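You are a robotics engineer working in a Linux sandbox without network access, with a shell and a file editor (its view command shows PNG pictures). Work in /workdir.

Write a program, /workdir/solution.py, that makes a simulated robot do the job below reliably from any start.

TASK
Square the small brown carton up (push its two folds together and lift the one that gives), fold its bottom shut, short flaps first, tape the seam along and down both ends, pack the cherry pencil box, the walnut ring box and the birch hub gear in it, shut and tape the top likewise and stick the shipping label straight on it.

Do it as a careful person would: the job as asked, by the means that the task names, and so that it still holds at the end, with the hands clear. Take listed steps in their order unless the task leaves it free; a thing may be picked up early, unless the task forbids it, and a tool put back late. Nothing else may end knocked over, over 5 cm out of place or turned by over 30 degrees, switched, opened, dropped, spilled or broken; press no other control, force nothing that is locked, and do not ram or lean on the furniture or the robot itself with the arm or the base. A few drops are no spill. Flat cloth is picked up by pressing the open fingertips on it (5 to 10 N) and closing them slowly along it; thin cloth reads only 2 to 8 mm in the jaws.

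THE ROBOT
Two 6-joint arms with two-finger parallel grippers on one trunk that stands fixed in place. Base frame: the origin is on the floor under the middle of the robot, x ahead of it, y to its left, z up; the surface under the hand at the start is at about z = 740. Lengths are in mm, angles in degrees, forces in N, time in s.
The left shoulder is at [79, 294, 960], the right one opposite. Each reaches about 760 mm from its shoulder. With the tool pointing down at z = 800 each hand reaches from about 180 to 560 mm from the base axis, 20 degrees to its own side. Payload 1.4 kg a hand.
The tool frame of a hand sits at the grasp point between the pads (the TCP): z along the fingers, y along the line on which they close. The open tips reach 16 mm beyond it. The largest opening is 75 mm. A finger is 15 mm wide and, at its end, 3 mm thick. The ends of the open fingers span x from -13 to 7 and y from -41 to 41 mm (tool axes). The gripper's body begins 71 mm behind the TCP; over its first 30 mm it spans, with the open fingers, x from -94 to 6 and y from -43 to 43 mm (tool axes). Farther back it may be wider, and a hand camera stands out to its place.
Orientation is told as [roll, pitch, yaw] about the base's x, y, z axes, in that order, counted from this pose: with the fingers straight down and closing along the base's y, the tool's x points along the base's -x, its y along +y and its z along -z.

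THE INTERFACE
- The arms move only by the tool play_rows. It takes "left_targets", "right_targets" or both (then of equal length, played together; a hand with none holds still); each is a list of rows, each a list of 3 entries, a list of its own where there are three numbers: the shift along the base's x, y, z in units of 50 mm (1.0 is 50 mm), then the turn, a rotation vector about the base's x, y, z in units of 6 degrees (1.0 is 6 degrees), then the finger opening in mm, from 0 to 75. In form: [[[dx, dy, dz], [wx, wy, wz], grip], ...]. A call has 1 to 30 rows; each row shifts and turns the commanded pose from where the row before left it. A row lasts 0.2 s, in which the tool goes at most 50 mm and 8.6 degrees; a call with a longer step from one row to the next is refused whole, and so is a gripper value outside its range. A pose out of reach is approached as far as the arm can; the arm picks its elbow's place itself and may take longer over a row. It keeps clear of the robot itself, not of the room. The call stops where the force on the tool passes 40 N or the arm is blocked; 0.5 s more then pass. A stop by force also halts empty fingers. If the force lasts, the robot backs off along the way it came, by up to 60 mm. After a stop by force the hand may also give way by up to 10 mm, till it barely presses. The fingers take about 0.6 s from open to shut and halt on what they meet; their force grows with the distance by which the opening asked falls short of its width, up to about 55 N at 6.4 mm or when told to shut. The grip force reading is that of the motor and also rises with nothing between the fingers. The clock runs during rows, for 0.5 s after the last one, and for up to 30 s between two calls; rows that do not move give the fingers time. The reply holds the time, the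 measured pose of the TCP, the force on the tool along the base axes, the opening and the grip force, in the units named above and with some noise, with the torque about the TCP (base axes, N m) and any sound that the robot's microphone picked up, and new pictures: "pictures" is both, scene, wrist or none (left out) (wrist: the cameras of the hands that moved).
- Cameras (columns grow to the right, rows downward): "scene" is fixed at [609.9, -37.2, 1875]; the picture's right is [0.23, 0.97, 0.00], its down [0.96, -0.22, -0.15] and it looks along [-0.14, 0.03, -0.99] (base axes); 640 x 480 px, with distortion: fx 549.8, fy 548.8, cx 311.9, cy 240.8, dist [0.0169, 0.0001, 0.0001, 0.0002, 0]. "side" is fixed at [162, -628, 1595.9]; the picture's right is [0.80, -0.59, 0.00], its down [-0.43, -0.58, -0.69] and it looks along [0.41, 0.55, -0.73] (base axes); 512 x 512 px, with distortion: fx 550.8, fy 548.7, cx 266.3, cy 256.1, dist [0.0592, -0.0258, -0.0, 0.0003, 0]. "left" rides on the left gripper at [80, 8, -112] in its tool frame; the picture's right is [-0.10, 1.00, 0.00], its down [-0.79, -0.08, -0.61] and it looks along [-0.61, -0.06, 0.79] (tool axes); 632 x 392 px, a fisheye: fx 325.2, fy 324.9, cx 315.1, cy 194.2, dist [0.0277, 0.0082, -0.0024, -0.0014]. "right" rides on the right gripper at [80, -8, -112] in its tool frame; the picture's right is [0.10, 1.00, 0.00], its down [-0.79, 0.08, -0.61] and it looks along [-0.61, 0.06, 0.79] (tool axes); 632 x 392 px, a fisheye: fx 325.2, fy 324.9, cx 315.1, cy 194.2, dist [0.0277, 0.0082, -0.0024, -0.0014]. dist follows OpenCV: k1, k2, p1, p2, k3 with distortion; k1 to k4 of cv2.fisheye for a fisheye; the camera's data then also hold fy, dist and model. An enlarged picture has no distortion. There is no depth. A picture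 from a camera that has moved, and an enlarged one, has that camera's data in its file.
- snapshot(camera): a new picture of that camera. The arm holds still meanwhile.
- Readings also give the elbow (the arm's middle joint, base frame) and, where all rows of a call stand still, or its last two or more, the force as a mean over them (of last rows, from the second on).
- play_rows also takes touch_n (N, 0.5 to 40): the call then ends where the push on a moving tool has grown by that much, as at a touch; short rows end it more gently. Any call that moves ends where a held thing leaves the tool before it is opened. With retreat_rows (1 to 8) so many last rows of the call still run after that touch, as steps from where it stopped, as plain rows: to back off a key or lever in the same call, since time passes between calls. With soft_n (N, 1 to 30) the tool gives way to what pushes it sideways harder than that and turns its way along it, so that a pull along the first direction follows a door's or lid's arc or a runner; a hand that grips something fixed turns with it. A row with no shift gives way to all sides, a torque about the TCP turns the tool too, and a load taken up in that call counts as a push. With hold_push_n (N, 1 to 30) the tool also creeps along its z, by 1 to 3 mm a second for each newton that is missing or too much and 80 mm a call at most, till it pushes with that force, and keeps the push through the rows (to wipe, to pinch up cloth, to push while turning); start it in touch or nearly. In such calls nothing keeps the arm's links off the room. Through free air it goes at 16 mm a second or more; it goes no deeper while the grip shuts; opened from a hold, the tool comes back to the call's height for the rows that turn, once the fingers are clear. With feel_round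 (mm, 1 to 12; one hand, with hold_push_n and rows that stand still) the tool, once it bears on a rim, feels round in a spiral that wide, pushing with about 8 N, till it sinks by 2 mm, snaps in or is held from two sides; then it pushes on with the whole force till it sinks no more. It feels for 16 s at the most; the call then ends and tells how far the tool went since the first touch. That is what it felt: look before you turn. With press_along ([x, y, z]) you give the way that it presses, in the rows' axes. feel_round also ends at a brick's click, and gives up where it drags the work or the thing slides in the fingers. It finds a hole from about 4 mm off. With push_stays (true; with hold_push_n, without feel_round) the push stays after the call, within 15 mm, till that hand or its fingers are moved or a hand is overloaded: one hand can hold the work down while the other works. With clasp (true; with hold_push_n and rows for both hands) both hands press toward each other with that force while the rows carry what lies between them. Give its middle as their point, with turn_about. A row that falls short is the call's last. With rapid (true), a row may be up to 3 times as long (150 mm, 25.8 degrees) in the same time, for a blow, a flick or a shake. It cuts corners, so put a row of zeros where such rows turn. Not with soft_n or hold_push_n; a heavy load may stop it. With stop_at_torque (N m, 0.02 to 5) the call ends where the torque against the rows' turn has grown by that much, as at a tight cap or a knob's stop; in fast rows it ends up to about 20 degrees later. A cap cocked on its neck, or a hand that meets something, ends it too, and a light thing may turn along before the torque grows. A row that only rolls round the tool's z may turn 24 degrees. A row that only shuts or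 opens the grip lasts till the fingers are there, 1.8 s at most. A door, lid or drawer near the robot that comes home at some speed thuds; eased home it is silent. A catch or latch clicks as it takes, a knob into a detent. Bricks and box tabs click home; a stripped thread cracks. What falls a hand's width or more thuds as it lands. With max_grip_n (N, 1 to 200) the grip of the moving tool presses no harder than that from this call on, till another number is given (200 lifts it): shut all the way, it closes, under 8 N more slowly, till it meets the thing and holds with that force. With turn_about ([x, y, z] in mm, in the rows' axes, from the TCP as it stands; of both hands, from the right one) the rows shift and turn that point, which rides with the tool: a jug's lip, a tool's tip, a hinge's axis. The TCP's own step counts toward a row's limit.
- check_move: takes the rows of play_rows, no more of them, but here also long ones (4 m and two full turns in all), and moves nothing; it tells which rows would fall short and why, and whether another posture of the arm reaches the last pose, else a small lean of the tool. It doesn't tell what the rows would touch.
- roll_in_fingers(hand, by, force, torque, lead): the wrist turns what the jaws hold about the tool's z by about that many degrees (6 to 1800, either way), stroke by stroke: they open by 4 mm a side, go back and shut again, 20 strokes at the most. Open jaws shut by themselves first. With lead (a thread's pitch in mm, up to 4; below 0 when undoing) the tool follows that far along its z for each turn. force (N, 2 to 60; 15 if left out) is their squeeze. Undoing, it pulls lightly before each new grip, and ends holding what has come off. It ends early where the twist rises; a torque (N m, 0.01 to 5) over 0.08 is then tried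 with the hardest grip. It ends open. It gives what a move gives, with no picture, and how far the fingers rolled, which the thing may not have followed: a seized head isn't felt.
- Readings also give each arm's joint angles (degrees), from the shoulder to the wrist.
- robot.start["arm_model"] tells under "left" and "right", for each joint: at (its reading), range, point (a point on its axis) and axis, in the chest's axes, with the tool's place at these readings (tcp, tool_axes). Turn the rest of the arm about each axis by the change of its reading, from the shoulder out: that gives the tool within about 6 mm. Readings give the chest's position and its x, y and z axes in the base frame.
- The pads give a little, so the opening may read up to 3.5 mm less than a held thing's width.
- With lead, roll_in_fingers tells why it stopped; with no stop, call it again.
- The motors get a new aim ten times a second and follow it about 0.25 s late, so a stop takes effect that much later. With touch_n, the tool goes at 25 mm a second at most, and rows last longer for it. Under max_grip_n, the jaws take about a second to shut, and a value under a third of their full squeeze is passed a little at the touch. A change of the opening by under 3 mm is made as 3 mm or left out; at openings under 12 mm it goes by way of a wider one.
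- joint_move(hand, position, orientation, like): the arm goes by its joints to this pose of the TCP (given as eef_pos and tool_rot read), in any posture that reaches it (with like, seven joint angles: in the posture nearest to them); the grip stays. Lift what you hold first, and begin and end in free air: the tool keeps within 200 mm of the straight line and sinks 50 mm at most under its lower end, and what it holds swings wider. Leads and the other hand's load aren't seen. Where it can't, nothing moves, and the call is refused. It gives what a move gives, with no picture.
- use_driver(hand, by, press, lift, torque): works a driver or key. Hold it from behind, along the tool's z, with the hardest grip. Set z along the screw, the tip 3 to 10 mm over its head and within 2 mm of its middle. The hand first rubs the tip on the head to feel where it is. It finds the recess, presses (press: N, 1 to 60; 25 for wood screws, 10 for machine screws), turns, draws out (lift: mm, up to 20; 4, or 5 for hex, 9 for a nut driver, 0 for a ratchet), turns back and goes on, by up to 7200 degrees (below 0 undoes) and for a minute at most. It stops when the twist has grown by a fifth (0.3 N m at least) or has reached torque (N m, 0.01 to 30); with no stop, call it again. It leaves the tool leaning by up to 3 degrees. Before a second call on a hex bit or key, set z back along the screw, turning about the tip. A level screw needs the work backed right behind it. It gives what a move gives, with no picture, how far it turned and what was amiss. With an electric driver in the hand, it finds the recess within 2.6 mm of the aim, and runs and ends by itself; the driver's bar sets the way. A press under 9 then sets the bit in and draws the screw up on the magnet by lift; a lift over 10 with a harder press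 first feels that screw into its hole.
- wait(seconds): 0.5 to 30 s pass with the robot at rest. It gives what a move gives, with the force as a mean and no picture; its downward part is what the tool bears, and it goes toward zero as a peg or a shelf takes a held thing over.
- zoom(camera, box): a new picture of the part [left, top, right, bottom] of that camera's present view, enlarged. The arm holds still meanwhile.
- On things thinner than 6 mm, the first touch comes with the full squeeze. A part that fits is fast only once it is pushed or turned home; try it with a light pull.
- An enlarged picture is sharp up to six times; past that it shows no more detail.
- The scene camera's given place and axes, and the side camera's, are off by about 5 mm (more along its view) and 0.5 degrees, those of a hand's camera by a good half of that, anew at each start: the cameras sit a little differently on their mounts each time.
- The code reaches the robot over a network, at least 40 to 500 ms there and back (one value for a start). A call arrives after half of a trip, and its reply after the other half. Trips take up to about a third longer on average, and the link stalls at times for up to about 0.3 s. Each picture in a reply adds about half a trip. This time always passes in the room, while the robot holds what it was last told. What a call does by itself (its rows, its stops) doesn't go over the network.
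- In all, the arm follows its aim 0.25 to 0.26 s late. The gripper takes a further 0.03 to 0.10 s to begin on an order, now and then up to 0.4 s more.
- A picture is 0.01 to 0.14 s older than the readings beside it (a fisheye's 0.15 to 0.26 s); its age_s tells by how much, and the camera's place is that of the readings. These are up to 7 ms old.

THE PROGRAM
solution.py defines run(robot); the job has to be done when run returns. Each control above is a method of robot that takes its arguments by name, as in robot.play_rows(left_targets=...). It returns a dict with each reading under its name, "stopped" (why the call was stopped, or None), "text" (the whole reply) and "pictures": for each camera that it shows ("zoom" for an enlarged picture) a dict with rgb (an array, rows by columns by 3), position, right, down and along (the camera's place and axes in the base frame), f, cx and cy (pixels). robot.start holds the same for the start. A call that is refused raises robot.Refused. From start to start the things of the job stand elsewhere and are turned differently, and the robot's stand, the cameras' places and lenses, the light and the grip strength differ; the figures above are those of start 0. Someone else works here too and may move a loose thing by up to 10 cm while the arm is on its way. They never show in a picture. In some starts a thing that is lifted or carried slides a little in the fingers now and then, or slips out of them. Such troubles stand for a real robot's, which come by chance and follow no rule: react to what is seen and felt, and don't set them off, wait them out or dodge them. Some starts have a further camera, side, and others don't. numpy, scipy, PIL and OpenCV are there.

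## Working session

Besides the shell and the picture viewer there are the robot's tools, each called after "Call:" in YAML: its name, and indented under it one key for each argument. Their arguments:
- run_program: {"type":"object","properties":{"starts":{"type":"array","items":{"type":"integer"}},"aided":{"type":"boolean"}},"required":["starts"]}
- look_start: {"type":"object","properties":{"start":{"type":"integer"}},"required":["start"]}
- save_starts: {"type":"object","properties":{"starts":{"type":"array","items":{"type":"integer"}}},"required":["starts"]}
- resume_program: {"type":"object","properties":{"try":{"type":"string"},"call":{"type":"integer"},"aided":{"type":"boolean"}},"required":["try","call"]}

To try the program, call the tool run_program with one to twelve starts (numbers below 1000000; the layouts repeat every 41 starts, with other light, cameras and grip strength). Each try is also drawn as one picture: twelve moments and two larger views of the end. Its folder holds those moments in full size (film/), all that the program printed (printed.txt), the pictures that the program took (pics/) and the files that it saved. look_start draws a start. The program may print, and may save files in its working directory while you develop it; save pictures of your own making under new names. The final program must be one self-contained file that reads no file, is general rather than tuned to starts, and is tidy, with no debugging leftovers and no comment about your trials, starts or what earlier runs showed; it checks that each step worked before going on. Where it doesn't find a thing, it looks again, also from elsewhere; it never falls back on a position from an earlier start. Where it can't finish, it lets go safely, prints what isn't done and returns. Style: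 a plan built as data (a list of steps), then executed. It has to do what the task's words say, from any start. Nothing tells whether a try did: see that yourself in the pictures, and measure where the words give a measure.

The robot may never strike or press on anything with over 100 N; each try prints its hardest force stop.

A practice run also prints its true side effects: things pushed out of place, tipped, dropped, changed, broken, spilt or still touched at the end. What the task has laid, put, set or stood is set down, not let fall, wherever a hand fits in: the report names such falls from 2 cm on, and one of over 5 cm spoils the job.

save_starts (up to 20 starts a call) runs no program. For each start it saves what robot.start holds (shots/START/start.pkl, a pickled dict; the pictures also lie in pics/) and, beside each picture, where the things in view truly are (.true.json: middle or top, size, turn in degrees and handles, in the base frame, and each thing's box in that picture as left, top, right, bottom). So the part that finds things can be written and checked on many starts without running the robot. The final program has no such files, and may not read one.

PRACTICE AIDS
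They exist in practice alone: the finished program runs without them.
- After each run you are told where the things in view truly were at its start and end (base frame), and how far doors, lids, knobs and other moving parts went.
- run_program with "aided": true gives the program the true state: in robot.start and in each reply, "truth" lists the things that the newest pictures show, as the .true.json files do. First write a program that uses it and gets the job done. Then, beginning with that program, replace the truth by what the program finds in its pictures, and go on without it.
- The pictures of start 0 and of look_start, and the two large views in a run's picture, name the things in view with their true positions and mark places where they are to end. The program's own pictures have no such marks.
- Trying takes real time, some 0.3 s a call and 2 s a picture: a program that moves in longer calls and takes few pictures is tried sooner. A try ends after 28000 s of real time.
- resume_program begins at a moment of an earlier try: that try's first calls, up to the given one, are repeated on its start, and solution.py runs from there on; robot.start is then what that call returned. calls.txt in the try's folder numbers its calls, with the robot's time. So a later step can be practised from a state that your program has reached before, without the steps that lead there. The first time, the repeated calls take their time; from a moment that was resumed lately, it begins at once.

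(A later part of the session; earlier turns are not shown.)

```bash
cd /workdir; wc -l src/*.py; cat src/b_rig.py
```

```text
   179 src/a_geom.py
    50 src/a_solid.py
   283 src/b_rig.py
   333 src/c_view.py
    62 src/d_box.py
    55 src/d_things.py
   254 src/e_job.py
    81 src/e_survey.py
   161 src/f_form.py
   179 src/g_flaps.py
   133 src/h_tape.py
    60 src/i_turn.py
    93 src/j_pack.py
   108 src/k_label.py
   111 src/m_plan.py
  2142 total
# ----------------------------------------------------------------------------- motion

STICTION = vec(0.33, 0.4, 0.15, 1.05, 1.0, 0.78)    # degrees by which an unloaded joint trails its command
DRAG = vec(0.1, 0.13, 0.18, 0.35, 0.2, 0.2)         # and so many more for each N m on it
SAG = vec(0, 0, -0.27, 0, 0, 0)
STIFFNESS = vec(80, 80, 80, 10, 10, 10)             # N m per radian
FLEX = vec(0.1, 0.03, 0.06, 0.35, 0.2, 0.2)         # degrees per N m that the motors do not read
LEAD, WIND = 64, 31.5                               # a command more mm ahead of a free hand, or degrees of any, counts as blocked
RATES = vec(1.6, 1.3, 1.0, 0.9, 0.9, 0.6)           # how much of the tool's speed each joint takes up


class Fault(Exception):
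    """A step did not work out."""


class At:
    """A waypoint: the arm's working point at p, tool axes R, the opening, and the force and moment to exert."""

    def __init__(self, p=None, R=None, grip=None, push=None, twist=(0, 0, 0)):
        self.p, self.R, self.grip = p, R, grip
        self.push = push if push is None or len(push) == 6 else np.r_[push, twist]

    def after(self, last):
        return At(*(old if new is None else new for new, old in
                    zip((self.p, self.R, self.grip, self.push), (last.p, last.R, last.grip, last.push))))

    def toward(self, end, t):
        return At(self.p + t * (end.p - self.p), turn(t * turn_of(end.R @ self.R.T)) @ self.R,
                  end.grip, self.push + t * (end.push - self.push))


class Arm:
    """One arm: what it reads, where it truly is, and the command that gets its soft joints to a waypoint.

    Its error holds joint offsets, passing joint offsets, a shift of its foot, a shift of its hand
    and a turn of its camera; the pictures tell what they are."""

    DOUBT = np.r_[0.6, 0.7, 0.7, 2.8, 1.8, 1.8, [0.12] * 3, [0.25] * 3, [3] * 6, [0.25] * 3]

    def __init__(self, name, reply):
        self.name, self.point, self.load, self.cargo = name, TIP, None, None
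        self.error = np.zeros(21)
        self.read(reply)
        self.grip = min(75.0, self.width)
        self.resync()

    def doubt(self):
        """The error's covariance before any picture: joint offsets hardly show at a hand that points down."""
        tcp, _, origins, axes = forward(self.name, inverse(self.name, vec(400, 280 * SIDE[self.name], 800), DOWN))
        root = np.diag(self.DOUBT)
        root[12:15, :6] = -0.85 * np.radians(np.cross(axes, tcp - origins)).T * self.DOUBT[:6]
        return root @ root.T

    def read(self, reply):
        R = Rotation.from_euler('xyz', reply[self.name + '_tool_rot'], degrees=True).as_matrix() @ DOWN
        self.reading = np.array(reply[self.name + '_eef_pos'], float), R
        self.width = reply[self.name + '_width']
        self.force = np.array(reply[self.name + '_contact_force'], float)

    def resync(self):
        self.sent, self.lag, self.trim = self.reading, np.zeros(6), np.zeros(6)
        self.give = FLEX * self.torques(inverse(self.name, *self.reading), np.zeros(6))[0]
        self.q, self.push = self.angles(), np.zeros(6)

    def angles(self, error=None):
        error = self.error if error is None else error
        return inverse(self.name, *self.reading) + error[:6] + error[6:12] + self.give

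    def pose(self, q=None, error=None):
        """The true TCP and tool axes, as the arm stands or at other joint angles."""
        error = self.error if error is None else error
        tcp, R = forward(self.name, self.angles(error) if q is None else q)[:2]
        return tcp + error[12:15] + R @ error[15:18], R

    def at(self, q, push=(0, 0, 0)):
        tcp, R = self.pose(q)
        return At(tcp + R @ self.point, R, self.grip, push)

    @property
    def now(self):
        return self.at(self.angles(), self.push)

    @property
    def goal(self):
        return self.at(self.q, self.push)

    def joints(self, at):
        return inverse(self.name, at.p - at.R @ (self.point + self.error[15:18]) - self.error[12:15], at.R)

    def leeway(self, at):
        return leeway(self.joints(at) - self.error[:6])

    def balls(self):
        balls = arm_balls(self.name, self.q, self.grip)
        return balls if self.cargo is None else np.vstack([balls, placed(self.cargo, *self.pose(self.q))])

    def torques(self, q, push):
        """What the arm's own weight puts on each joint, and what each exerts for the load and the push."""
        tcp, R, origins, axes = forward(self.name, q)

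        def moment(force, p):
            return np.cross(axes, p - origins) @ force / 1000

        own = moment(-8 * Z, tcp + R @ vec(-35, 0, -105))
        own += sum(moment(-weight * Z, origins[k]) * (np.arange(6) < k) for k, weight in ((2, 12), (3, 7), (4, 4)))
        exerted = moment(push[:3], tcp + R @ self.point) + axes @ push[3:]
        if self.load:
            exerted += moment(self.load[0] * Z, tcp + R @ self.load[1])
        return own, exerted

    def command(self, at):
        """The pose to command so that the arm arrives at this waypoint and exerts its push."""
        q = self.joints(at)
        own, exerted = self.torques(q, at.push)
        exerted /= max(1, norm(np.degrees(exerted / STIFFNESS) @ forward(self.name, q)[3]) / (WIND - 2))
        friction = STICTION + DRAG * np.abs(own - exerted)
        self.lag, self.give = np.clip(self.lag + 8 * (q - self.q), -friction, friction), FLEX * (own - exerted)
        self.q, self.grip, self.push = q, at.grip, at.push
        q = q - self.error[:6] - self.error[6:12] - self.give
        leads = SAG + np.degrees(exerted / STIFFNESS) + np.linspace(1, 0, 6)[:, None] * (self.lag + self.trim)
        tcp, R = forward(self.name, np.clip(q + leads, LIMITS[:, 0], LIMITS[:, 1]))[:2]
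        k = np.argmin(np.maximum(norm(tcp - forward(self.name, q)[0]), LEAD)) if norm(at.push[:3]) < 11 else 0
        return tcp[k], R[k]

    def believe(self, error):
        self.q = self.q + (error - self.error)[:12].reshape(2, 6).sum(0)
        self.error = error


class Rig:
    """Both arms and the cameras."""

    def __init__(self, robot):
        self.robot, self.reply, self.rested, self.heard = robot, robot.start, True, set()
        self.arms = {hand: Arm(hand, robot.start) for hand in HANDS}
        self.left, self.right = self.arms[LEFT], self.arms[RIGHT]

    def call(self, control, **arguments):
        try:
            self.reply = getattr(self.robot, control)(**arguments)
        except self.robot.Refused as refusal:
            raise Fault(f'{control} was refused: {refusal}')
        for arm in self.arms.values():
            if arm.name + '_eef_pos' in self.reply:
                arm.read(self.reply)
        self.heard.update(re.findall(r'\w+', ' '.join(re.findall('heard:(.*)', self.reply['text']))))
        return self.reply

    def rest(self):
        """Lets the arms creep to a stop."""
        if not self.rested:
            self.call('wait', seconds=0.7)
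        self.rested = True

    def move(self, speed=30, spin=6, rows=1, **legs):
        """Straight moves through waypoints, given by hand name; two hands keep step leg by leg."""
        legs = {hand: leg if isinstance(leg, list) else [leg] for hand, leg in legs.items()}
        last = {hand: self.arms[hand].goal for hand in legs}
        paths = {hand: [] for hand in legs}
        for k in range(max(map(len, legs.values()))):
            ends = {hand: (leg[k] if k < len(leg) else At()).after(last[hand]) for hand, leg in legs.items()}
            n = int(np.ceil(max(max(rows, norm(ends[hand].p - last[hand].p) / speed,
                                    norm(turn_of(ends[hand].R @ last[hand].R.T)) / spin) for hand in legs)))
            for hand in legs:
                paths[hand] += [last[hand].toward(ends[hand], (i + 1) / n) for i in range(n)]
            last = ends
        self.play(paths)

    def commands(self, paths):
        """The poses to command, row by row, beginning with the present ones."""
        poses = {hand: [self.arms[hand].sent] for hand in paths}
        for hand in paths:
            self.arms[hand].q = self.arms[hand].angles()
        for points in zip(*paths.values()):
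            steps = {hand: (poses[hand][-1], self.arms[hand].command(at)) for hand, at in zip(paths, points)}
            n = int(max(max(norm(b[0] - a[0]) / 49, norm(turn_of(b[1] @ a[1].T)) / 8.5) for a, b in steps.values())) + 1
            for hand, (a, b) in steps.items():
                poses[hand] += [(*between(a, b, (k + 1) / n), float(self.arms[hand].grip)) for k in range(n)]
        return poses

    def play(self, paths, retry=True):
        """Plays one waypoint a row. A move that is cut short is a fault, unless it was merely blocked at its very end."""
        for hand, path in paths.items():
            if min(map(self.arms[hand].leeway, path)) < -3:
                raise Fault(f'the {hand} arm cannot reach there')
        poses, self.rested = self.commands(paths), False
        goals = {hand: arm.goal for hand, arm in self.arms.items()}
        for k in range(0, len(next(iter(poses.values()))) - 1, 30):
            part = {hand: rows[k:k + 31] for hand, rows in poses.items()}
            reply = self.call('play_rows', pictures='none', **{
                hand + '_targets': [[((b[0] - a[0]) / 50).tolist(), (turn_of(b[1] @ a[1].T) / 6).tolist(), b[2]]
                                    for a, b in zip(rows, rows[1:])] for hand, rows in part.items()})
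            if reply['stopped']:
                for arm in self.arms.values():
                    arm.resync()
                if retry and 'blocked' in reply['stopped'] and all(norm(self.arms[hand].now.p - goals[hand].p) < 35 for hand in paths):
                    return self.play({hand: [self.arms[hand].goal.toward(at, t) for t in (0.5, 1, 1)] for hand, at in goals.items()}, False)
                raise Fault(f"the move was cut short: {reply['stopped']}")
            short = re.search(r'(left|right) hand out of reach.*?row (\d+).*?short by ([\d.]+) mm and ([\d.]+)', reply['text'])
            for hand, rows in part.items():
                a, b = rows[int(short[2]) - 1:][:2] if short else rows[-2:]
                missing = max(float(short[3]) / (norm(b[0] - a[0]) + 1), float(short[4]) / 9) if short and short[1] == hand else 0
                self.arms[hand].sent = between(a, b, max(1 - missing, 0))
            if short:
                for hand in paths:
                    self.arms[hand].q = self.arms[hand].angles()
                raise Fault(f'the {short[1]} arm cannot reach there')

    def settle(self, *hands, within=2.0):
        """Works off what friction and sag have left of the last move, for hands that touch nothing."""
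        for _ in range(3):
            self.rest()
            off = [self.arms[hand] for hand in hands if norm(self.arms[hand].now.p - self.arms[hand].goal.p) > within]
            for arm in off:
                short = arm.q - arm.angles()
                arm.trim = np.clip(arm.trim + np.where(short * arm.lag > 0, short, 0), -5, 5)
            if off:
                self.move(**{arm.name: At() for arm in off})

    def glide(self, spin=8, **corners):
        """Moves by the joints, through the given joint angles."""
        paths = {}
        for hand, (qs, grip) in corners.items():
            arm = self.arms[hand]
            paths[hand] = [At(grip=grip).after(arm.at(q)) for q in joint_path([arm.q, *qs], spin)]
        n = max(map(len, paths.values()))
        self.play({hand: path + path[-1:] * (n - len(path)) for hand, path in paths.items()})

    def gap(self, hand, q, opening, blocks):
        """How far the arm, and what it carries, is from everything else at these joint angles."""
        arm = self.arms[hand]
        balls = arm_balls(hand, q, opening)
        if arm.cargo is not None:
            balls = np.concatenate([balls, placed(arm.cargo, *forward(hand, q)[:2])], -2)
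        joints = forward(hand, q)[2]
        ahead = ((joints[..., 4, :] - joints[..., 0, :]) * unit(joints[..., 1, :] - joints[..., 0, :])).sum(-1)
        gaps = [(balls[..., 2] - balls[..., 3]).min(-1) - TABLE, gap_to_trunk(balls), ahead - 60,
                gap_between(balls, self.arms[OTHER[hand]].balls())] + [block.gap(balls) for block in blocks]
        return np.min(gaps, 0)

    def route(self, hand, end, opening, blocks, margin=30):
        """Joint angles to pass through, so as to reach the end with room to spare."""
        start = self.arms[hand].q
        ends = self.gap(hand, np.array([start, end]), opening, blocks)
        random = np.random.default_rng(0)
        routes = [[start, end]]
        for wide in np.linspace(0.15, 1, 400):
            hub = (start + end) / 2 + wide * (random.normal(size=6) * (25, 20, 25, 30, 25, 30) + (-10, -25, -20, 15, 0, 0))
            a, b = random.uniform(0.4, 1, 2)
            vias = [q + t * (hub - (start + end) / 2) + t * random.uniform() * ((start + end) / 2 - q)
                    for q, t in ((start, a), (end, b))]
            routes.append([start, *np.clip(vias, LIMITS[:, 0] + 8, LIMITS[:, 1] - 8), end])
        best, spare = None, -np.inf
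        for route in sorted(routes, key=lambda r: np.abs(np.diff(r, axis=0) * RATES).max(1).sum()):
            q = joint_path(route, 5)
            need = np.minimum(margin, np.minimum(ends[0] + 0.5 * np.abs((q - start) * RATES).max(1),
                                                 ends[1] + 0.5 * np.abs((q - end) * RATES).max(1)) - 3)
            left = (self.gap(hand, q, opening, blocks) - need).min()
            if left > spare:
                best, spare = route[1:], left
            if left >= 0:
                break
        if spare < -margin / 2:
            raise Fault(f'the {hand} arm finds no free way')
        return best

    def travel(self, hand, to, blocks=(), spin=8):
        """Through free air to a waypoint, or to joint angles."""
        arm = self.arms[hand]
        end, grip = (arm.joints(to), arm.grip if to.grip is None else to.grip) if isinstance(to, At) else (to, arm.grip)
        self.eyes.forget(hand)
        arm.trim = np.zeros(6)
        self.glide(spin, **{hand: (self.route(hand, end, max(grip, arm.grip), blocks), grip)})


def between(a, b, t):
    return a[0] + t * (b[0] - a[0]), turn(t * turn_of(b[1] @ a[1].T)) @ a[1]


def joint_path(corners, step):
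    return np.vstack([np.linspace(a, b, int(np.abs((b - a) * RATES).max() / step) + 2)[1:]
                      for a, b in zip(corners, corners[1:])])
```

```bash
cd /workdir; cat src/g_flaps.py
```

```text
# ----------------------------------------------------------------------------- the flaps

def pinching_short_flap(box, flap, angle=0, force=0):
    """The right hand's hold on either short flap."""
    hinge, crease, inward = box.crease(flap)
    along = cos(angle) * Z + sin(angle) * inward
    lean = np.interp(box.yaw, (-100, WORK_YAW), (35, 26 - 2.5 * SIDE[flap])) + 6 * (box.stance == UPRIGHT)
    return At(hinge + 6 * crease + 48 * along, aim(tan(lean) * crease - along, -crease), None,
              -force * Z, force / 4 * (0.28 - 0.19 * sin(angle)) * np.cross(Z, inward))


def pinch(job, hand, pose, **spread):
    """Takes a flap between the fingers; pose gives the grasp for the carton as it is found."""
    job.approach(lambda box: {hand: backed(pose(box), 65, 50)}, **spread)
    job.move(15, **{hand: [backed(pose(job.box), 50), pose(job.box)]})
    job.move(rows=4, **{hand: At(grip=0)})
    job.rig.show('pinch', [hand])
    if job.arms[hand].width < 1.2:
        job.move(20, **{hand: [At(grip=40), backed(pose(job.box), 65)]})
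        raise Fault('the fingers missed the flap')


def let_go(job, hand, back=85, grip=30):
    job.move(rows=3, **{hand: At(grip=grip, push=STILL)})
    job.move(20, **{hand: backed(job.arms[hand].goal, back)})


def take_short_flap(job, flap):
    """Pinches a short flap and carries the carton by it to its place of work."""
    job.park(LEFT)
    pinch(job, RIGHT, lambda box: pinching_short_flap(box, flap, box[flap]), shear=3, right=5)
    start, job.box = job.box, job.box.but(x=job.spot[0], y=job.spot[1], yaw=WORK_YAW)
    lift = (start.stance == ON_FLAPS) * 6
    job.move(10, 3, right=[raised(pinching_short_flap(box, flap, -lift), 2 * lift + 1) for box in (start, job.box)])
    job.rig.seen()
    job.move(6, 3, right=pinching_short_flap(job.box, flap))


def shift_box(job):
    """Brings the open carton to its place of work, unless it is there."""
    if job.box[RIGHT] < 35 and (np.abs(job.box.numbers[:3] - (*job.spot, WORK_YAW - 2)) > (20, 22, 7)).any():
        take_short_flap(job, RIGHT)
        let_go(job, RIGHT)
        job.find_box(RIGHT, free=[RIGHT], shear=3, right=5)


def crease_short_flap(job, flap):
    """Breaks a short flap's stiff crease by bending it in the fingers."""
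    take_short_flap(job, flap)
    job.move(8, 4, right=[pinching_short_flap(job.box, flap, a, force) for a, force in ((8, 2), (20, 4), (36, 4), (51, 4))])
    job.rig.seen()
    job.move(8, 6, right=[pinching_short_flap(job.box, flap, a, force) for a, force in ((40, 2.5), (28, 1), (22, 0))])
    let_go(job, RIGHT)
    job.box = job.box.but(**{flap: 24})


def on_flap(box, flap, angle, radius, R, force=0, along=0):
    """The shut fingertips on the outside of a flap that is folded by this angle."""
    hinge, crease, inward = box.crease(flap)
    way, outside = sin(angle) * inward + cos(angle) * Z, sin(angle) * Z - cos(angle) * inward
    thick = BOARD / 2 + np.abs(outside @ R) @ vec(7.5, 3, 0)
    return At(hinge + along * crease + radius * way + thick * outside, R, 0, -force * outside)


def on_short_flap(box, hand, angle, force=0, radius=None):
    inward = box.crease(hand)[2]
    if hand == LEFT:
        lean, tilt = np.interp(angle, (0, 60, 90, 120, 150), (25, 35, 35, 28, 15)), np.interp(angle, (0, 45, 120), (20, 12, 4))
        along, camera = 0, -inward
    else:
        lean, tilt = np.interp(angle, (0, 60, 90), (12, 20, 28)), np.interp(angle, (0, 45, 90), (35, 28, 27))
        along, camera = np.interp(angle, (45, 90), (0, 10)), -inward - tan(np.interp(angle, (0, 90), (38, 60))) * box.w
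    return on_flap(box, hand, angle, radius or np.interp(angle, (30, 90), (68, 59 + 3 * SIDE[hand])),
                   aim(tan(lean) * inward + tan(tilt) * box.w - Z, camera), force, along)


def fold_short_flaps(job):
    """Pushes both short flaps in; the left is bent so far that it stays, the right hand keeps the right one down."""
    def pushing(angle, force=0, radius=None):
        return {hand: on_short_flap(job.box, hand, min(angle, end), force, radius)
                for hand, end in ((LEFT, 180), (RIGHT, 92))}

    if job.box[FAR] > 18:
        return
    start = min(job.box[LEFT], job.box[RIGHT])
    job.approach(lambda box: dict(reversed(pushing(start - 25, 0, 125).items())), shear=3, left=5, right=5)
    job.move(15, **together(pushing(start - 28, 0, 72), pushing(start - 12)))
    job.move(8, **together(*(pushing(a, np.interp(a - start, (0, 25), (0.5, 4.2))) for a in np.linspace(start, 92, 6))))
    job.rig.show('92'); job.rig.seen()
    job.move(8, **together(*(pushing(a, 4) for a in (110, 130, 156))))
    job.rig.show('156'); job.rig.seen()
    job.move(10, **together(pushing(130, 3), pushing(110, 2.5), pushing(92, 2.5)))
    job.move(15, left=[on_short_flap(job.box, LEFT, 60), on_short_flap(job.box, LEFT, 25, 0, 130)])
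    job.box = job.box.but(left=88, right=90)


def pinching_far_flap(box, angle=0, effort=0):
    along = cos(angle) * Z - sin(angle) * box.w
    return At(box.crease(FAR)[0] - 87 * box.u + 48 * along, aim(tan(64) * box.u - along, -along), None,
              -3.5 * effort * Z, effort * (0.37 - 0.16 * sin(angle)) * box.u)


def on_near_flap(box, angle, force=0, radius=None):
    R = aim(tan(np.interp(angle, (0, 90), (33, 40))) * box.w - tan(np.interp(angle, (0, 90), (18, 28))) * box.u - Z, -box.w)
    return on_flap(box, NEAR, angle, radius or np.interp(angle, (50, 90), (63, 60)), R, force, np.interp(angle, (40, 90), (0, 15)))


def on_far_flap(box, angle, force=0, radius=None, grip=26):
    """The left hand's farther finger on the far flap; at the end the nearer one is on the near flap."""
    at = on_flap(box, FAR, angle, radius or np.interp(angle, (40, 90), (66, 62)), aim(tan(38) * box.u - Z, -box.u), force, -30)
    return At(at.p - (grip / 2 + np.interp(angle, (60, 90), (3, 1.5))) * box.w, at.R, grip, at.push)


def against_each_other(box, angle, force, skew=0):
    """The right hand pushes the near flap and the left, which holds the far one, pushes back;
    by a skew they slide the two long walls past each other."""
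    at, hold = on_near_flap(box, angle, force), pinching_far_flap(box, np.interp(angle, (35, 62), (63, 44)), 1)
    return {RIGHT: At(at.p + skew * box.u, at.R, 0, at.push),
            LEFT: At(hold.p - skew / 2 * box.u, hold.R, None, hold.push[:3] - at.push[:3] * LEVEL,
                     hold.push[3:] - np.cross(at.p - hold.p, at.push[:3]) * Z / 1000)}


def trap_short_flaps(job):
    """The left hand bends the far flap over the short ones, which frees the right hand."""
    pinch(job, LEFT, lambda box: pinching_far_flap(box, box[FAR]), shear=3, far=4)
    box = job.box
    if box[FAR] < 18:
        job.move(8, 4, left=[pinching_far_flap(box, a, m) for a, m in ((10, 0.4), (20, 0.7), (32, 0.9), (44, 1))])
        job.move(10, right=raised(job.right.goal, 12))
        job.move(right=on_flap(box, RIGHT, 15, 110, on_short_flap(box, RIGHT, 15).R, along=-20))
    job.move(8, 4, left=pinching_far_flap(box, 63, 1))
    job.rig.show('far'); job.rig.seen()
    job.box = box.but(far=62, right=88)


def fold_near_flap(job):
    """Unless the carton is square, a short flap's corner jams the near flap: so it is trued up first."""
    start, skew = max(job.box[NEAR], 0), 0
    job.go(right=on_near_flap(job.box, start - 20, 0, 125))
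    box = job.find_box(RIGHT, x=6, y=6, yaw=3, shear=3, near=4, far=6)
    job.move(15, right=on_near_flap(box, start - 14, 0, 66))
    job.move(8, rows=2, **together(against_each_other(box, start, 1), against_each_other(box, start + 2, 3.5)))
    for _ in range(4 * (box.stance == ON_FLAPS)):
        if abs(job.box.shear - 90) < 1:
            break
        skew += np.clip(4 * (90 - job.box.shear), -10, 10)
        job.move(4, rows=3, **against_each_other(box, start + 2, 3.5, skew))
        job.rig.show(f'skew {skew}', [])
        job.find_box(RIGHT, x=6, y=6, yaw=3, shear=3, near=6, far=4)
    for angles in np.split(np.linspace(start + 10, 93, 8), (2, 4)):
        job.move(8, **together(*(against_each_other(box, a, np.interp(a - start, (2, 30), (3.5, 7)), skew * (93 - a) / 93) for a in angles)))
        job.rig.show(f'near {angles[-1]}'); job.rig.seen()
        if norm(job.right.now.p - job.right.goal.p) > 25:
            raise Fault('the near flap does not give')


def hold_long_flaps(job):
    """The left hand leaves the far flap, pushes it shut from outside and ends with a finger on either long flap."""
    job.move(rows=3, right=At(on_near_flap(job.box, 90).p, push=-15 * Z), left=At(push=job.left.push * 0.7))
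    job.move(8, left=pinching_far_flap(job.box, 30, 0.15))
    let_go(job, LEFT, 70)
    job.box = job.box.but(near=90, right=90, left=90, far=30)
    job.go(left=on_far_flap(job.box, 0, 0, 135))
    box = job.find_box(LEFT, states=({}, {NEAR: 15}), shear=2, far=10, near=4)
    if box[NEAR] < 70:
        raise Fault('the near flap is not shut')
    job.move(rows=3, right=At(on_near_flap(box, 90).p, push=-15 * Z))
    job.move(15, left=[on_far_flap(box, box[FAR] - 22, 0, 100), on_far_flap(box, box[FAR] - 16)])
    for angles in np.split(np.linspace(box[FAR], 88, 6), 2):
        job.move(8, left=[on_far_flap(box, a, np.interp(a - box[FAR], (0, 20), (1, 6))) for a in angles])
        job.rig.show(f'far {angles[-1]}'); job.rig.seen()
    job.move(rows=5, left=on_far_flap(box, 90, 19), right=At(push=-4 * Z))
    job.move(15, right=backed(job.right.goal, 60))
    job.box = box.but(far=90)
    box = job.find_box(RIGHT, states=({}, {NEAR: 45}, {FAR: 45}), shear=2, far=3, near=3)
    job.rig.show('held')
    if min(box[NEAR], box[FAR]) < 75:
        raise Fault('the left hand does not hold both long flaps')
```

```bash
cd /workdir; cat src/e_job.py src/d_box.py
```

```text
# ----------------------------------------------------------------------------- the workplace

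PARKED = vec(-10, -25, 110, 55, 90, 0)
WORK_YAW = -39.0                                        # the carton's heading at which both arms reach all they must


def together(*poses):
    """Waypoints by hand, from a row of poses of both hands."""
    return {hand: [pose[hand] for pose in poses] for hand in poses[0]}


def backed(at, by, grip=None):
    """The same pose, drawn back along the fingers."""
    return At(at.p - by * at.R[:, 2], at.R, at.grip if grip is None else grip, STILL)


def raised(at, by, grip=None):
    return At(at.p + by * Z, at.R, at.grip if grip is None else grip, STILL)


def distinct(places, apart=12):
    return [place for k, place in enumerate(places) if all(norm(place - other) > apart for other in places[:k])]


class Job:
    """The robot and what it knows of the things on the table."""

    def __init__(self, rig):
        self.rig, self.eyes, self.arms = rig, rig.eyes, rig.arms
        self.move, self.left, self.right = rig.move, rig.left, rig.right
        self.table = self.box = self.opening_place = self.spot = self.setting = self.label = self.held = None
        self.places, self.taken, self.packed = {}, {}, []

    def things(self, *without):
        return [block for thing, place in self.places.items() if thing not in without for block in thing.blocks(place)]

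    def loose(self, *without):
        return self.things(*without) + (self.box.plates() if self.box else [])

    def walls(self):
        return [] if self.table is None else set_down(WALLS, *self.table)

    def blocks(self, *without):
        return self.loose(*without) + self.walls()

    def room(self, balls, places):
        """How far these balls, laid at each of the places, are from the things that must stay where they are."""
        return np.min([block.gap(laid(balls, places)) for block in self.things(*ITEMS)], 0)

    def margin(self, points):
        """How far inside the table's edges these points lie."""
        top = TABLE_TOP.model(self.table)[0]
        return (top.half - np.abs((points - top.c) @ top.axes))[..., :2].min(-1)

    def ease(self, hand, poses, opening, blocks):
        """How much the arm has to spare in these poses, in its joints and all round; below 0 they will not do."""
        q = np.array([self.arms[hand].joints(at) for at in poses])
        if leeway(q).min() < -3:
            return leeway(q).min() - 50
        balls = arm_balls(hand, q, opening)
        room = [block.gap(balls).min() for block in blocks] + [(balls[:, 4:, 2] - balls[:, 4:, 3]).min() - TABLE + 8]
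        return min(leeway(q).min() - 9, gap_to_trunk(balls).min() - 15, 2 * min(room) - 10)

    def go(self, **goals):
        for hand, goal in goals.items():
            self.rig.travel(hand, goal, self.blocks())

    def park(self, *hands):
        self.go(**{hand: PARKED for hand in hands if norm(self.arms[hand].q - PARKED) > 10})

    def look_from_elsewhere(self, hand, target, sights, **options):
        q, sight = self.eyes.vantage(hand, target, self.blocks(), sights, **options)
        self.go(**{hand: q})
        sights.append(sight)
        return self.eyes.look(hand)

    def fit_box(self, views, states=({},), **spread):
        """Fits the carton's outline, in one of these states; the numbers named may be about so far from what is believed."""
        loose = dict.fromkeys(NUMBERS[4:], 1.5) if self.box.shear > 5 else {}
        spread = {'x': 12, 'y': 12, 'yaw': 5, **loose, **spread}

        def model(numbers):
            return self.box.but(**dict(zip(spread, numbers))).plates()

        guess = np.array([self.box[name] for name in spread])
        turned = [guess + a * (np.arange(len(guess)) == 2) for a in (0, -8, 8, -16, 16, -26, 26)]
        views = [view.without(self.things(PLACARD)) for view in views]
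        places = distinct([guess] + [search([self.eyes.updated(view)], model, turned, grid(120, 8))[1] for view in views[:2]])
        guesses = [[state.get(name, value) for name, value in zip(spread, place)] for place in places for state in states]
        found = self.eyes.locate(views, model, guesses, list(spread.values()))
        if found is not None:
            self.box = self.box.but(**dict(zip(spread, found)))
        return found is not None

    def fit_thing(self, views, thing, least=0.55):
        place = self.places[thing]
        turned = [place + (0, 0, a) for a in np.linspace(-45, 45, 13) if abs(a) <= thing.period / 2]
        views = [view.without(self.loose(thing, PLACARD)) for view in views]
        guesses = [place] + [search([self.eyes.updated(view)], thing.model, turned, grid(130, 5), thing.kind, 5)[1] for view in views]
        found = self.eyes.locate(views, thing.model, distinct(guesses, 6), (10, 10, 6), least, kind=thing.kind)
        if found is not None:
            self.places[thing] = found
        return found is not None

    def seek(self, name, fits, middle, size, hands, free):
        """Looks from above and from these hands until the views fit; the free hands may move for a better look."""
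        views, sights = [self.eyes.look(around=middle, size=size)] + [self.eyes.look(hand) for hand in hands], []
        for hand in (*free, *free, None):
            if fits(views):
                return
            if hand:
                views = [self.look_from_elsewhere(hand, middle, sights), self.eyes.look(around=middle, size=size)]
        raise Fault(f'the {name} is not to be seen')

    def find(self, thing, *hands, free=()):
        middle = thing.model(self.places[thing])[0].c
        self.seek(thing.name, lambda views: self.fit_thing(views, thing), middle, thing.span + 240, hands, free)
        return self.places[thing]

    def find_box(self, *hands, free=(), **spread):
        self.seek('carton', lambda views: self.fit_box(views, **spread), self.box.middle, 520, hands, free)
        return self.box

    def approach(self, poses, **spread):
        """Brings hands to their poses at the carton and looks from there; goes again if it is not where it was."""
        for _ in range(3):
            goals = poses(self.box)
            self.go(**goals)
            again = poses(self.find_box(*goals, **spread))
            if all(norm(again[hand].p - goals[hand].p) < 30 for hand in goals):
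                return self.box
        raise Fault('the carton does not stay where it is')

    def study_box(self, hands=HANDS, looks=2, **spread):
        """Looks at the carton from several sides, which also tells where the hands truly are."""
        views, sights = [self.eyes.look(around=self.box.middle, size=520)], []
        for hand in hands:
            for _ in range(looks):
                views.append(self.look_from_elsewhere(hand, self.box.middle, sights))
            self.park(hand)
        if not self.fit_box(views, **spread):
            self.find_box(free=hands, **spread)
        return self.box


# ----------------------------------------------------------------------------- picking and putting

class Hold:
    """A hand's hold on a thing: the fingertips and the tool axes, in the thing's own axes."""

    def __init__(self, hand, thing, tip, R, width=None, worth=25):
        self.hand, self.thing, self.tip, self.R, self.worth = hand, thing, vec(*tip), R, worth
        self.width = width or thing.width
        self.opening = min(75, self.width + 30)

    def at(self, place, up=0, back=0, grip=None):
        axes = turn(place[2] * Z)
        return backed(At(vec(place[0], place[1], TABLE + up) + axes @ self.tip, axes @ self.R), back, grip)

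    def in_hand(self, points):
        return (points - self.tip) @ self.R + TIP

    def cargo(self):
        return np.c_[self.in_hand(self.thing.balls[:, :3]), self.thing.balls[:, 3]]

    def ease(self, job, place, blocks):
        return job.ease(self.hand, [self.at(place, *offset) for offset in ((0, 0), (25, 70))], self.opening, blocks)


def easiest(job, holds):
    """Of these holds on a thing, the easiest and the thing's place as it counts for that hold; None if none will do."""
    thing, blocks = holds[0].thing, job.blocks(holds[0].thing)
    ways = [(hold, job.places[thing] + (0, 0, a)) for hold in holds for a in range(0, 360, thing.period)]
    ease = [min(hold.ease(job, place, blocks), hold.worth) for hold, place in ways]
    return ways[np.argmax(ease)] if max(ease) >= 0 else None


def with_room(job, thing, place):
    """A place near this one from which the thing can be lifted straight up."""
    shifts = np.array([shift for shift in grid(30, 5) if norm(shift) <= 30])
    balls = np.concatenate([thing.cover(place + shifts) + (0, 0, up, 0) for up in (0, 25, 50)], -2)
    room = np.min([block.gap(balls) for block in job.things(thing)], 0)
    return place + shifts[np.argmax(np.minimum(room, 14) - 0.2 * norm(shifts))]


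def holds_it(job, hold):
    return -5 < job.arms[hold.hand].width - hold.width < 4


def check_hold(job, hold):
    if not holds_it(job, hold):
        raise Fault(f'the {hold.thing.name} is not in the fingers')


def reach_for(job, hold):
    """Brings the open fingers round a thing, looking on the way; false if it is not where it was."""
    hand, thing = hold.hand, hold.thing
    job.go(**{hand: hold.at(job.places[thing], 25, 70, hold.opening)})
    for speed, offsets in ((15, [(25, 40), (25, 10)]), (8, [(0, 0)])):
        before, q = job.places[thing], job.arms[hand].q
        place = job.find(thing, hand, free=[hand])
        if norm(hold.at(place).p - hold.at(before).p) > 20 or abs(place[2] - before[2]) > 20:
            return False
        if norm(job.arms[hand].q - q) > 15:
            job.go(**{hand: hold.at(place, 25, 70)})
            job.move(15, **{hand: hold.at(place, 25, 10)})
        job.move(speed, **{hand: [hold.at(place, *offset) for offset in offsets]})
        job.rig.settle(hand, within=2.5)
    return True


def pick(job, *holds):
    """Takes a thing up from the table by one of these holds."""
    thing = holds[0].thing
    for _ in range(6):
        if not (way := easiest(job, holds)):
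            raise Fault(f'the {thing.name} is out of reach')
        hold, job.places[thing] = way
        if not reach_for(job, hold):
            continue
        hand, arm, place = hold.hand, job.arms[hold.hand], job.places[thing]
        job.move(rows=5, **{hand: At(grip=0)})
        job.rig.show('grip', [hand])
        if holds_it(job, hold):
            job.held, arm.load, arm.cargo = hold, (thing.weight, hold.in_hand(thing.middle)), hold.cargo()
            job.taken.setdefault(thing, []).append(job.places.pop(thing))
            place = with_room(job, thing, place)
            job.move(15, **{hand: [hold.at(place, 5), hold.at(place, 30), hold.at(place, 50, 60)]})
            check_hold(job, hold)
            return hold
        job.move(rows=3, **{hand: At(grip=hold.opening)})
        job.move(20, **{hand: hold.at(place, 25, 70)})
    raise Fault(f'the {thing.name} could not be taken')


def release(job, hold, by):
    arm = job.arms[hold.hand]
    check_hold(job, hold)
    job.held = arm.load = arm.cargo = None
    job.move(rows=2, **{hold.hand: At(push=-1 * Z)})
    job.move(rows=4, **{hold.hand: At(grip=min(75, hold.width + by), push=STILL)})


def put(job, hold, place):
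    """Sets what is held down on the table."""
    hand = hold.hand
    job.arms[hand].point = TIP
    job.go(**{hand: hold.at(place, 50, 60)})
    job.move(15, **{hand: [hold.at(place, 30), hold.at(place, 15)]})
    job.move(5, **{hand: hold.at(place)})
    release(job, hold, 30)
    job.move(20, **{hand: hold.at(place, 25, 70)})
    job.places[hold.thing] = np.array(place, float)

# ----------------------------------------------------------------------------- the carton

LENGTH, WIDTH, HEIGHT, FLAP, BOARD = 220.0, 150.0, 101.0, 76.0, 3.0
STEP = 4.0                                              # the short flaps hinge so far below the long ones
LYING, ON_FLAPS, UPRIGHT = 'lying', 'on its flaps', 'upright'
NEAR, FAR = 'near', 'far'
NUMBERS = 'x', 'y', 'yaw', 'shear', LEFT, RIGHT, NEAR, FAR


class Box:
    """The carton: its place, its heading from the left end to the right, the angle at its near left
    corner, and how far each flap on the rim is folded. Lying, its rim faces the robot."""

    def __init__(self, numbers, stance):
        self.numbers, self.stance = np.array(numbers, float), stance
        x, y, self.yaw, self.shear = self.numbers[:4]
        self.u, self.w, self.up = heading(self.yaw), heading(self.yaw + 90), Z
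        if stance == LYING:
            self.w, self.up = Z, -self.w
            self.middle = vec(x, y, TABLE + BOARD + WIDTH / 2 * sin(self.shear))
        else:
            self.middle = vec(x, y, TABLE + HEIGHT / 2 + (FLAP if stance == ON_FLAPS else BOARD))
        self.s = cos(self.shear) * self.u + sin(self.shear) * self.w

    def __getitem__(self, name):
        return self.numbers[NUMBERS.index(name)]

    def but(self, stance=None, **changes):
        return Box([changes.get(name, self[name]) for name in NUMBERS], stance or self.stance)

    def at(self, along=0, across=0, up=0):
        """A point measured from the middle of the rim."""
        return self.middle + along * self.u + across * self.w + (up + HEIGHT / 2) * self.up

    def crease(self, flap):
        """The middle of a flap's crease, the direction of the crease, and the way inward."""
        sign = 1 if flap in (LEFT, NEAR) else -1
        if flap in HANDS:
            inward = sign * np.cross(self.s, self.up)
            return self.at(-sign * LENGTH / 2, 0, -STEP) - BOARD / 2 * inward, self.s, inward
        return self.at() - sign * (WIDTH * self.s + BOARD * self.w) / 2, self.u, sign * self.w

    def plates(self):
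        plates, lower = [], 0 if self.stance == UPRIGHT else FLAP
        for flap in NUMBERS[4:]:
            hinge, along, inward = self.crease(flap)
            length, height = (WIDTH, HEIGHT - 2 * STEP) if flap in HANDS else (LENGTH, HEIGHT)
            folded = cos(self[flap]) * self.up + sin(self[flap]) * inward
            for way, size in ((-self.up, (length + 2, BOARD, height + lower)), (folded, (length - 2, BOARD, FLAP))):
                plates.append(Block(hinge + size[2] / 2 * way, size, np.c_[along, np.cross(way, along), way]))
        return plates

    def bulk(self):
        """One block round it all."""
        axes = np.c_[self.u, self.w, self.up]
        points = np.vstack([plate.corners() for plate in self.plates()]) @ axes
        return Block(axes @ (points.max(0) + points.min(0)) / 2, np.ptp(points, axis=0), axes)


def flat_box(x, y, yaw):
    return Box((x, y, yaw, 2, 0, 0, 0, 0), LYING)
```

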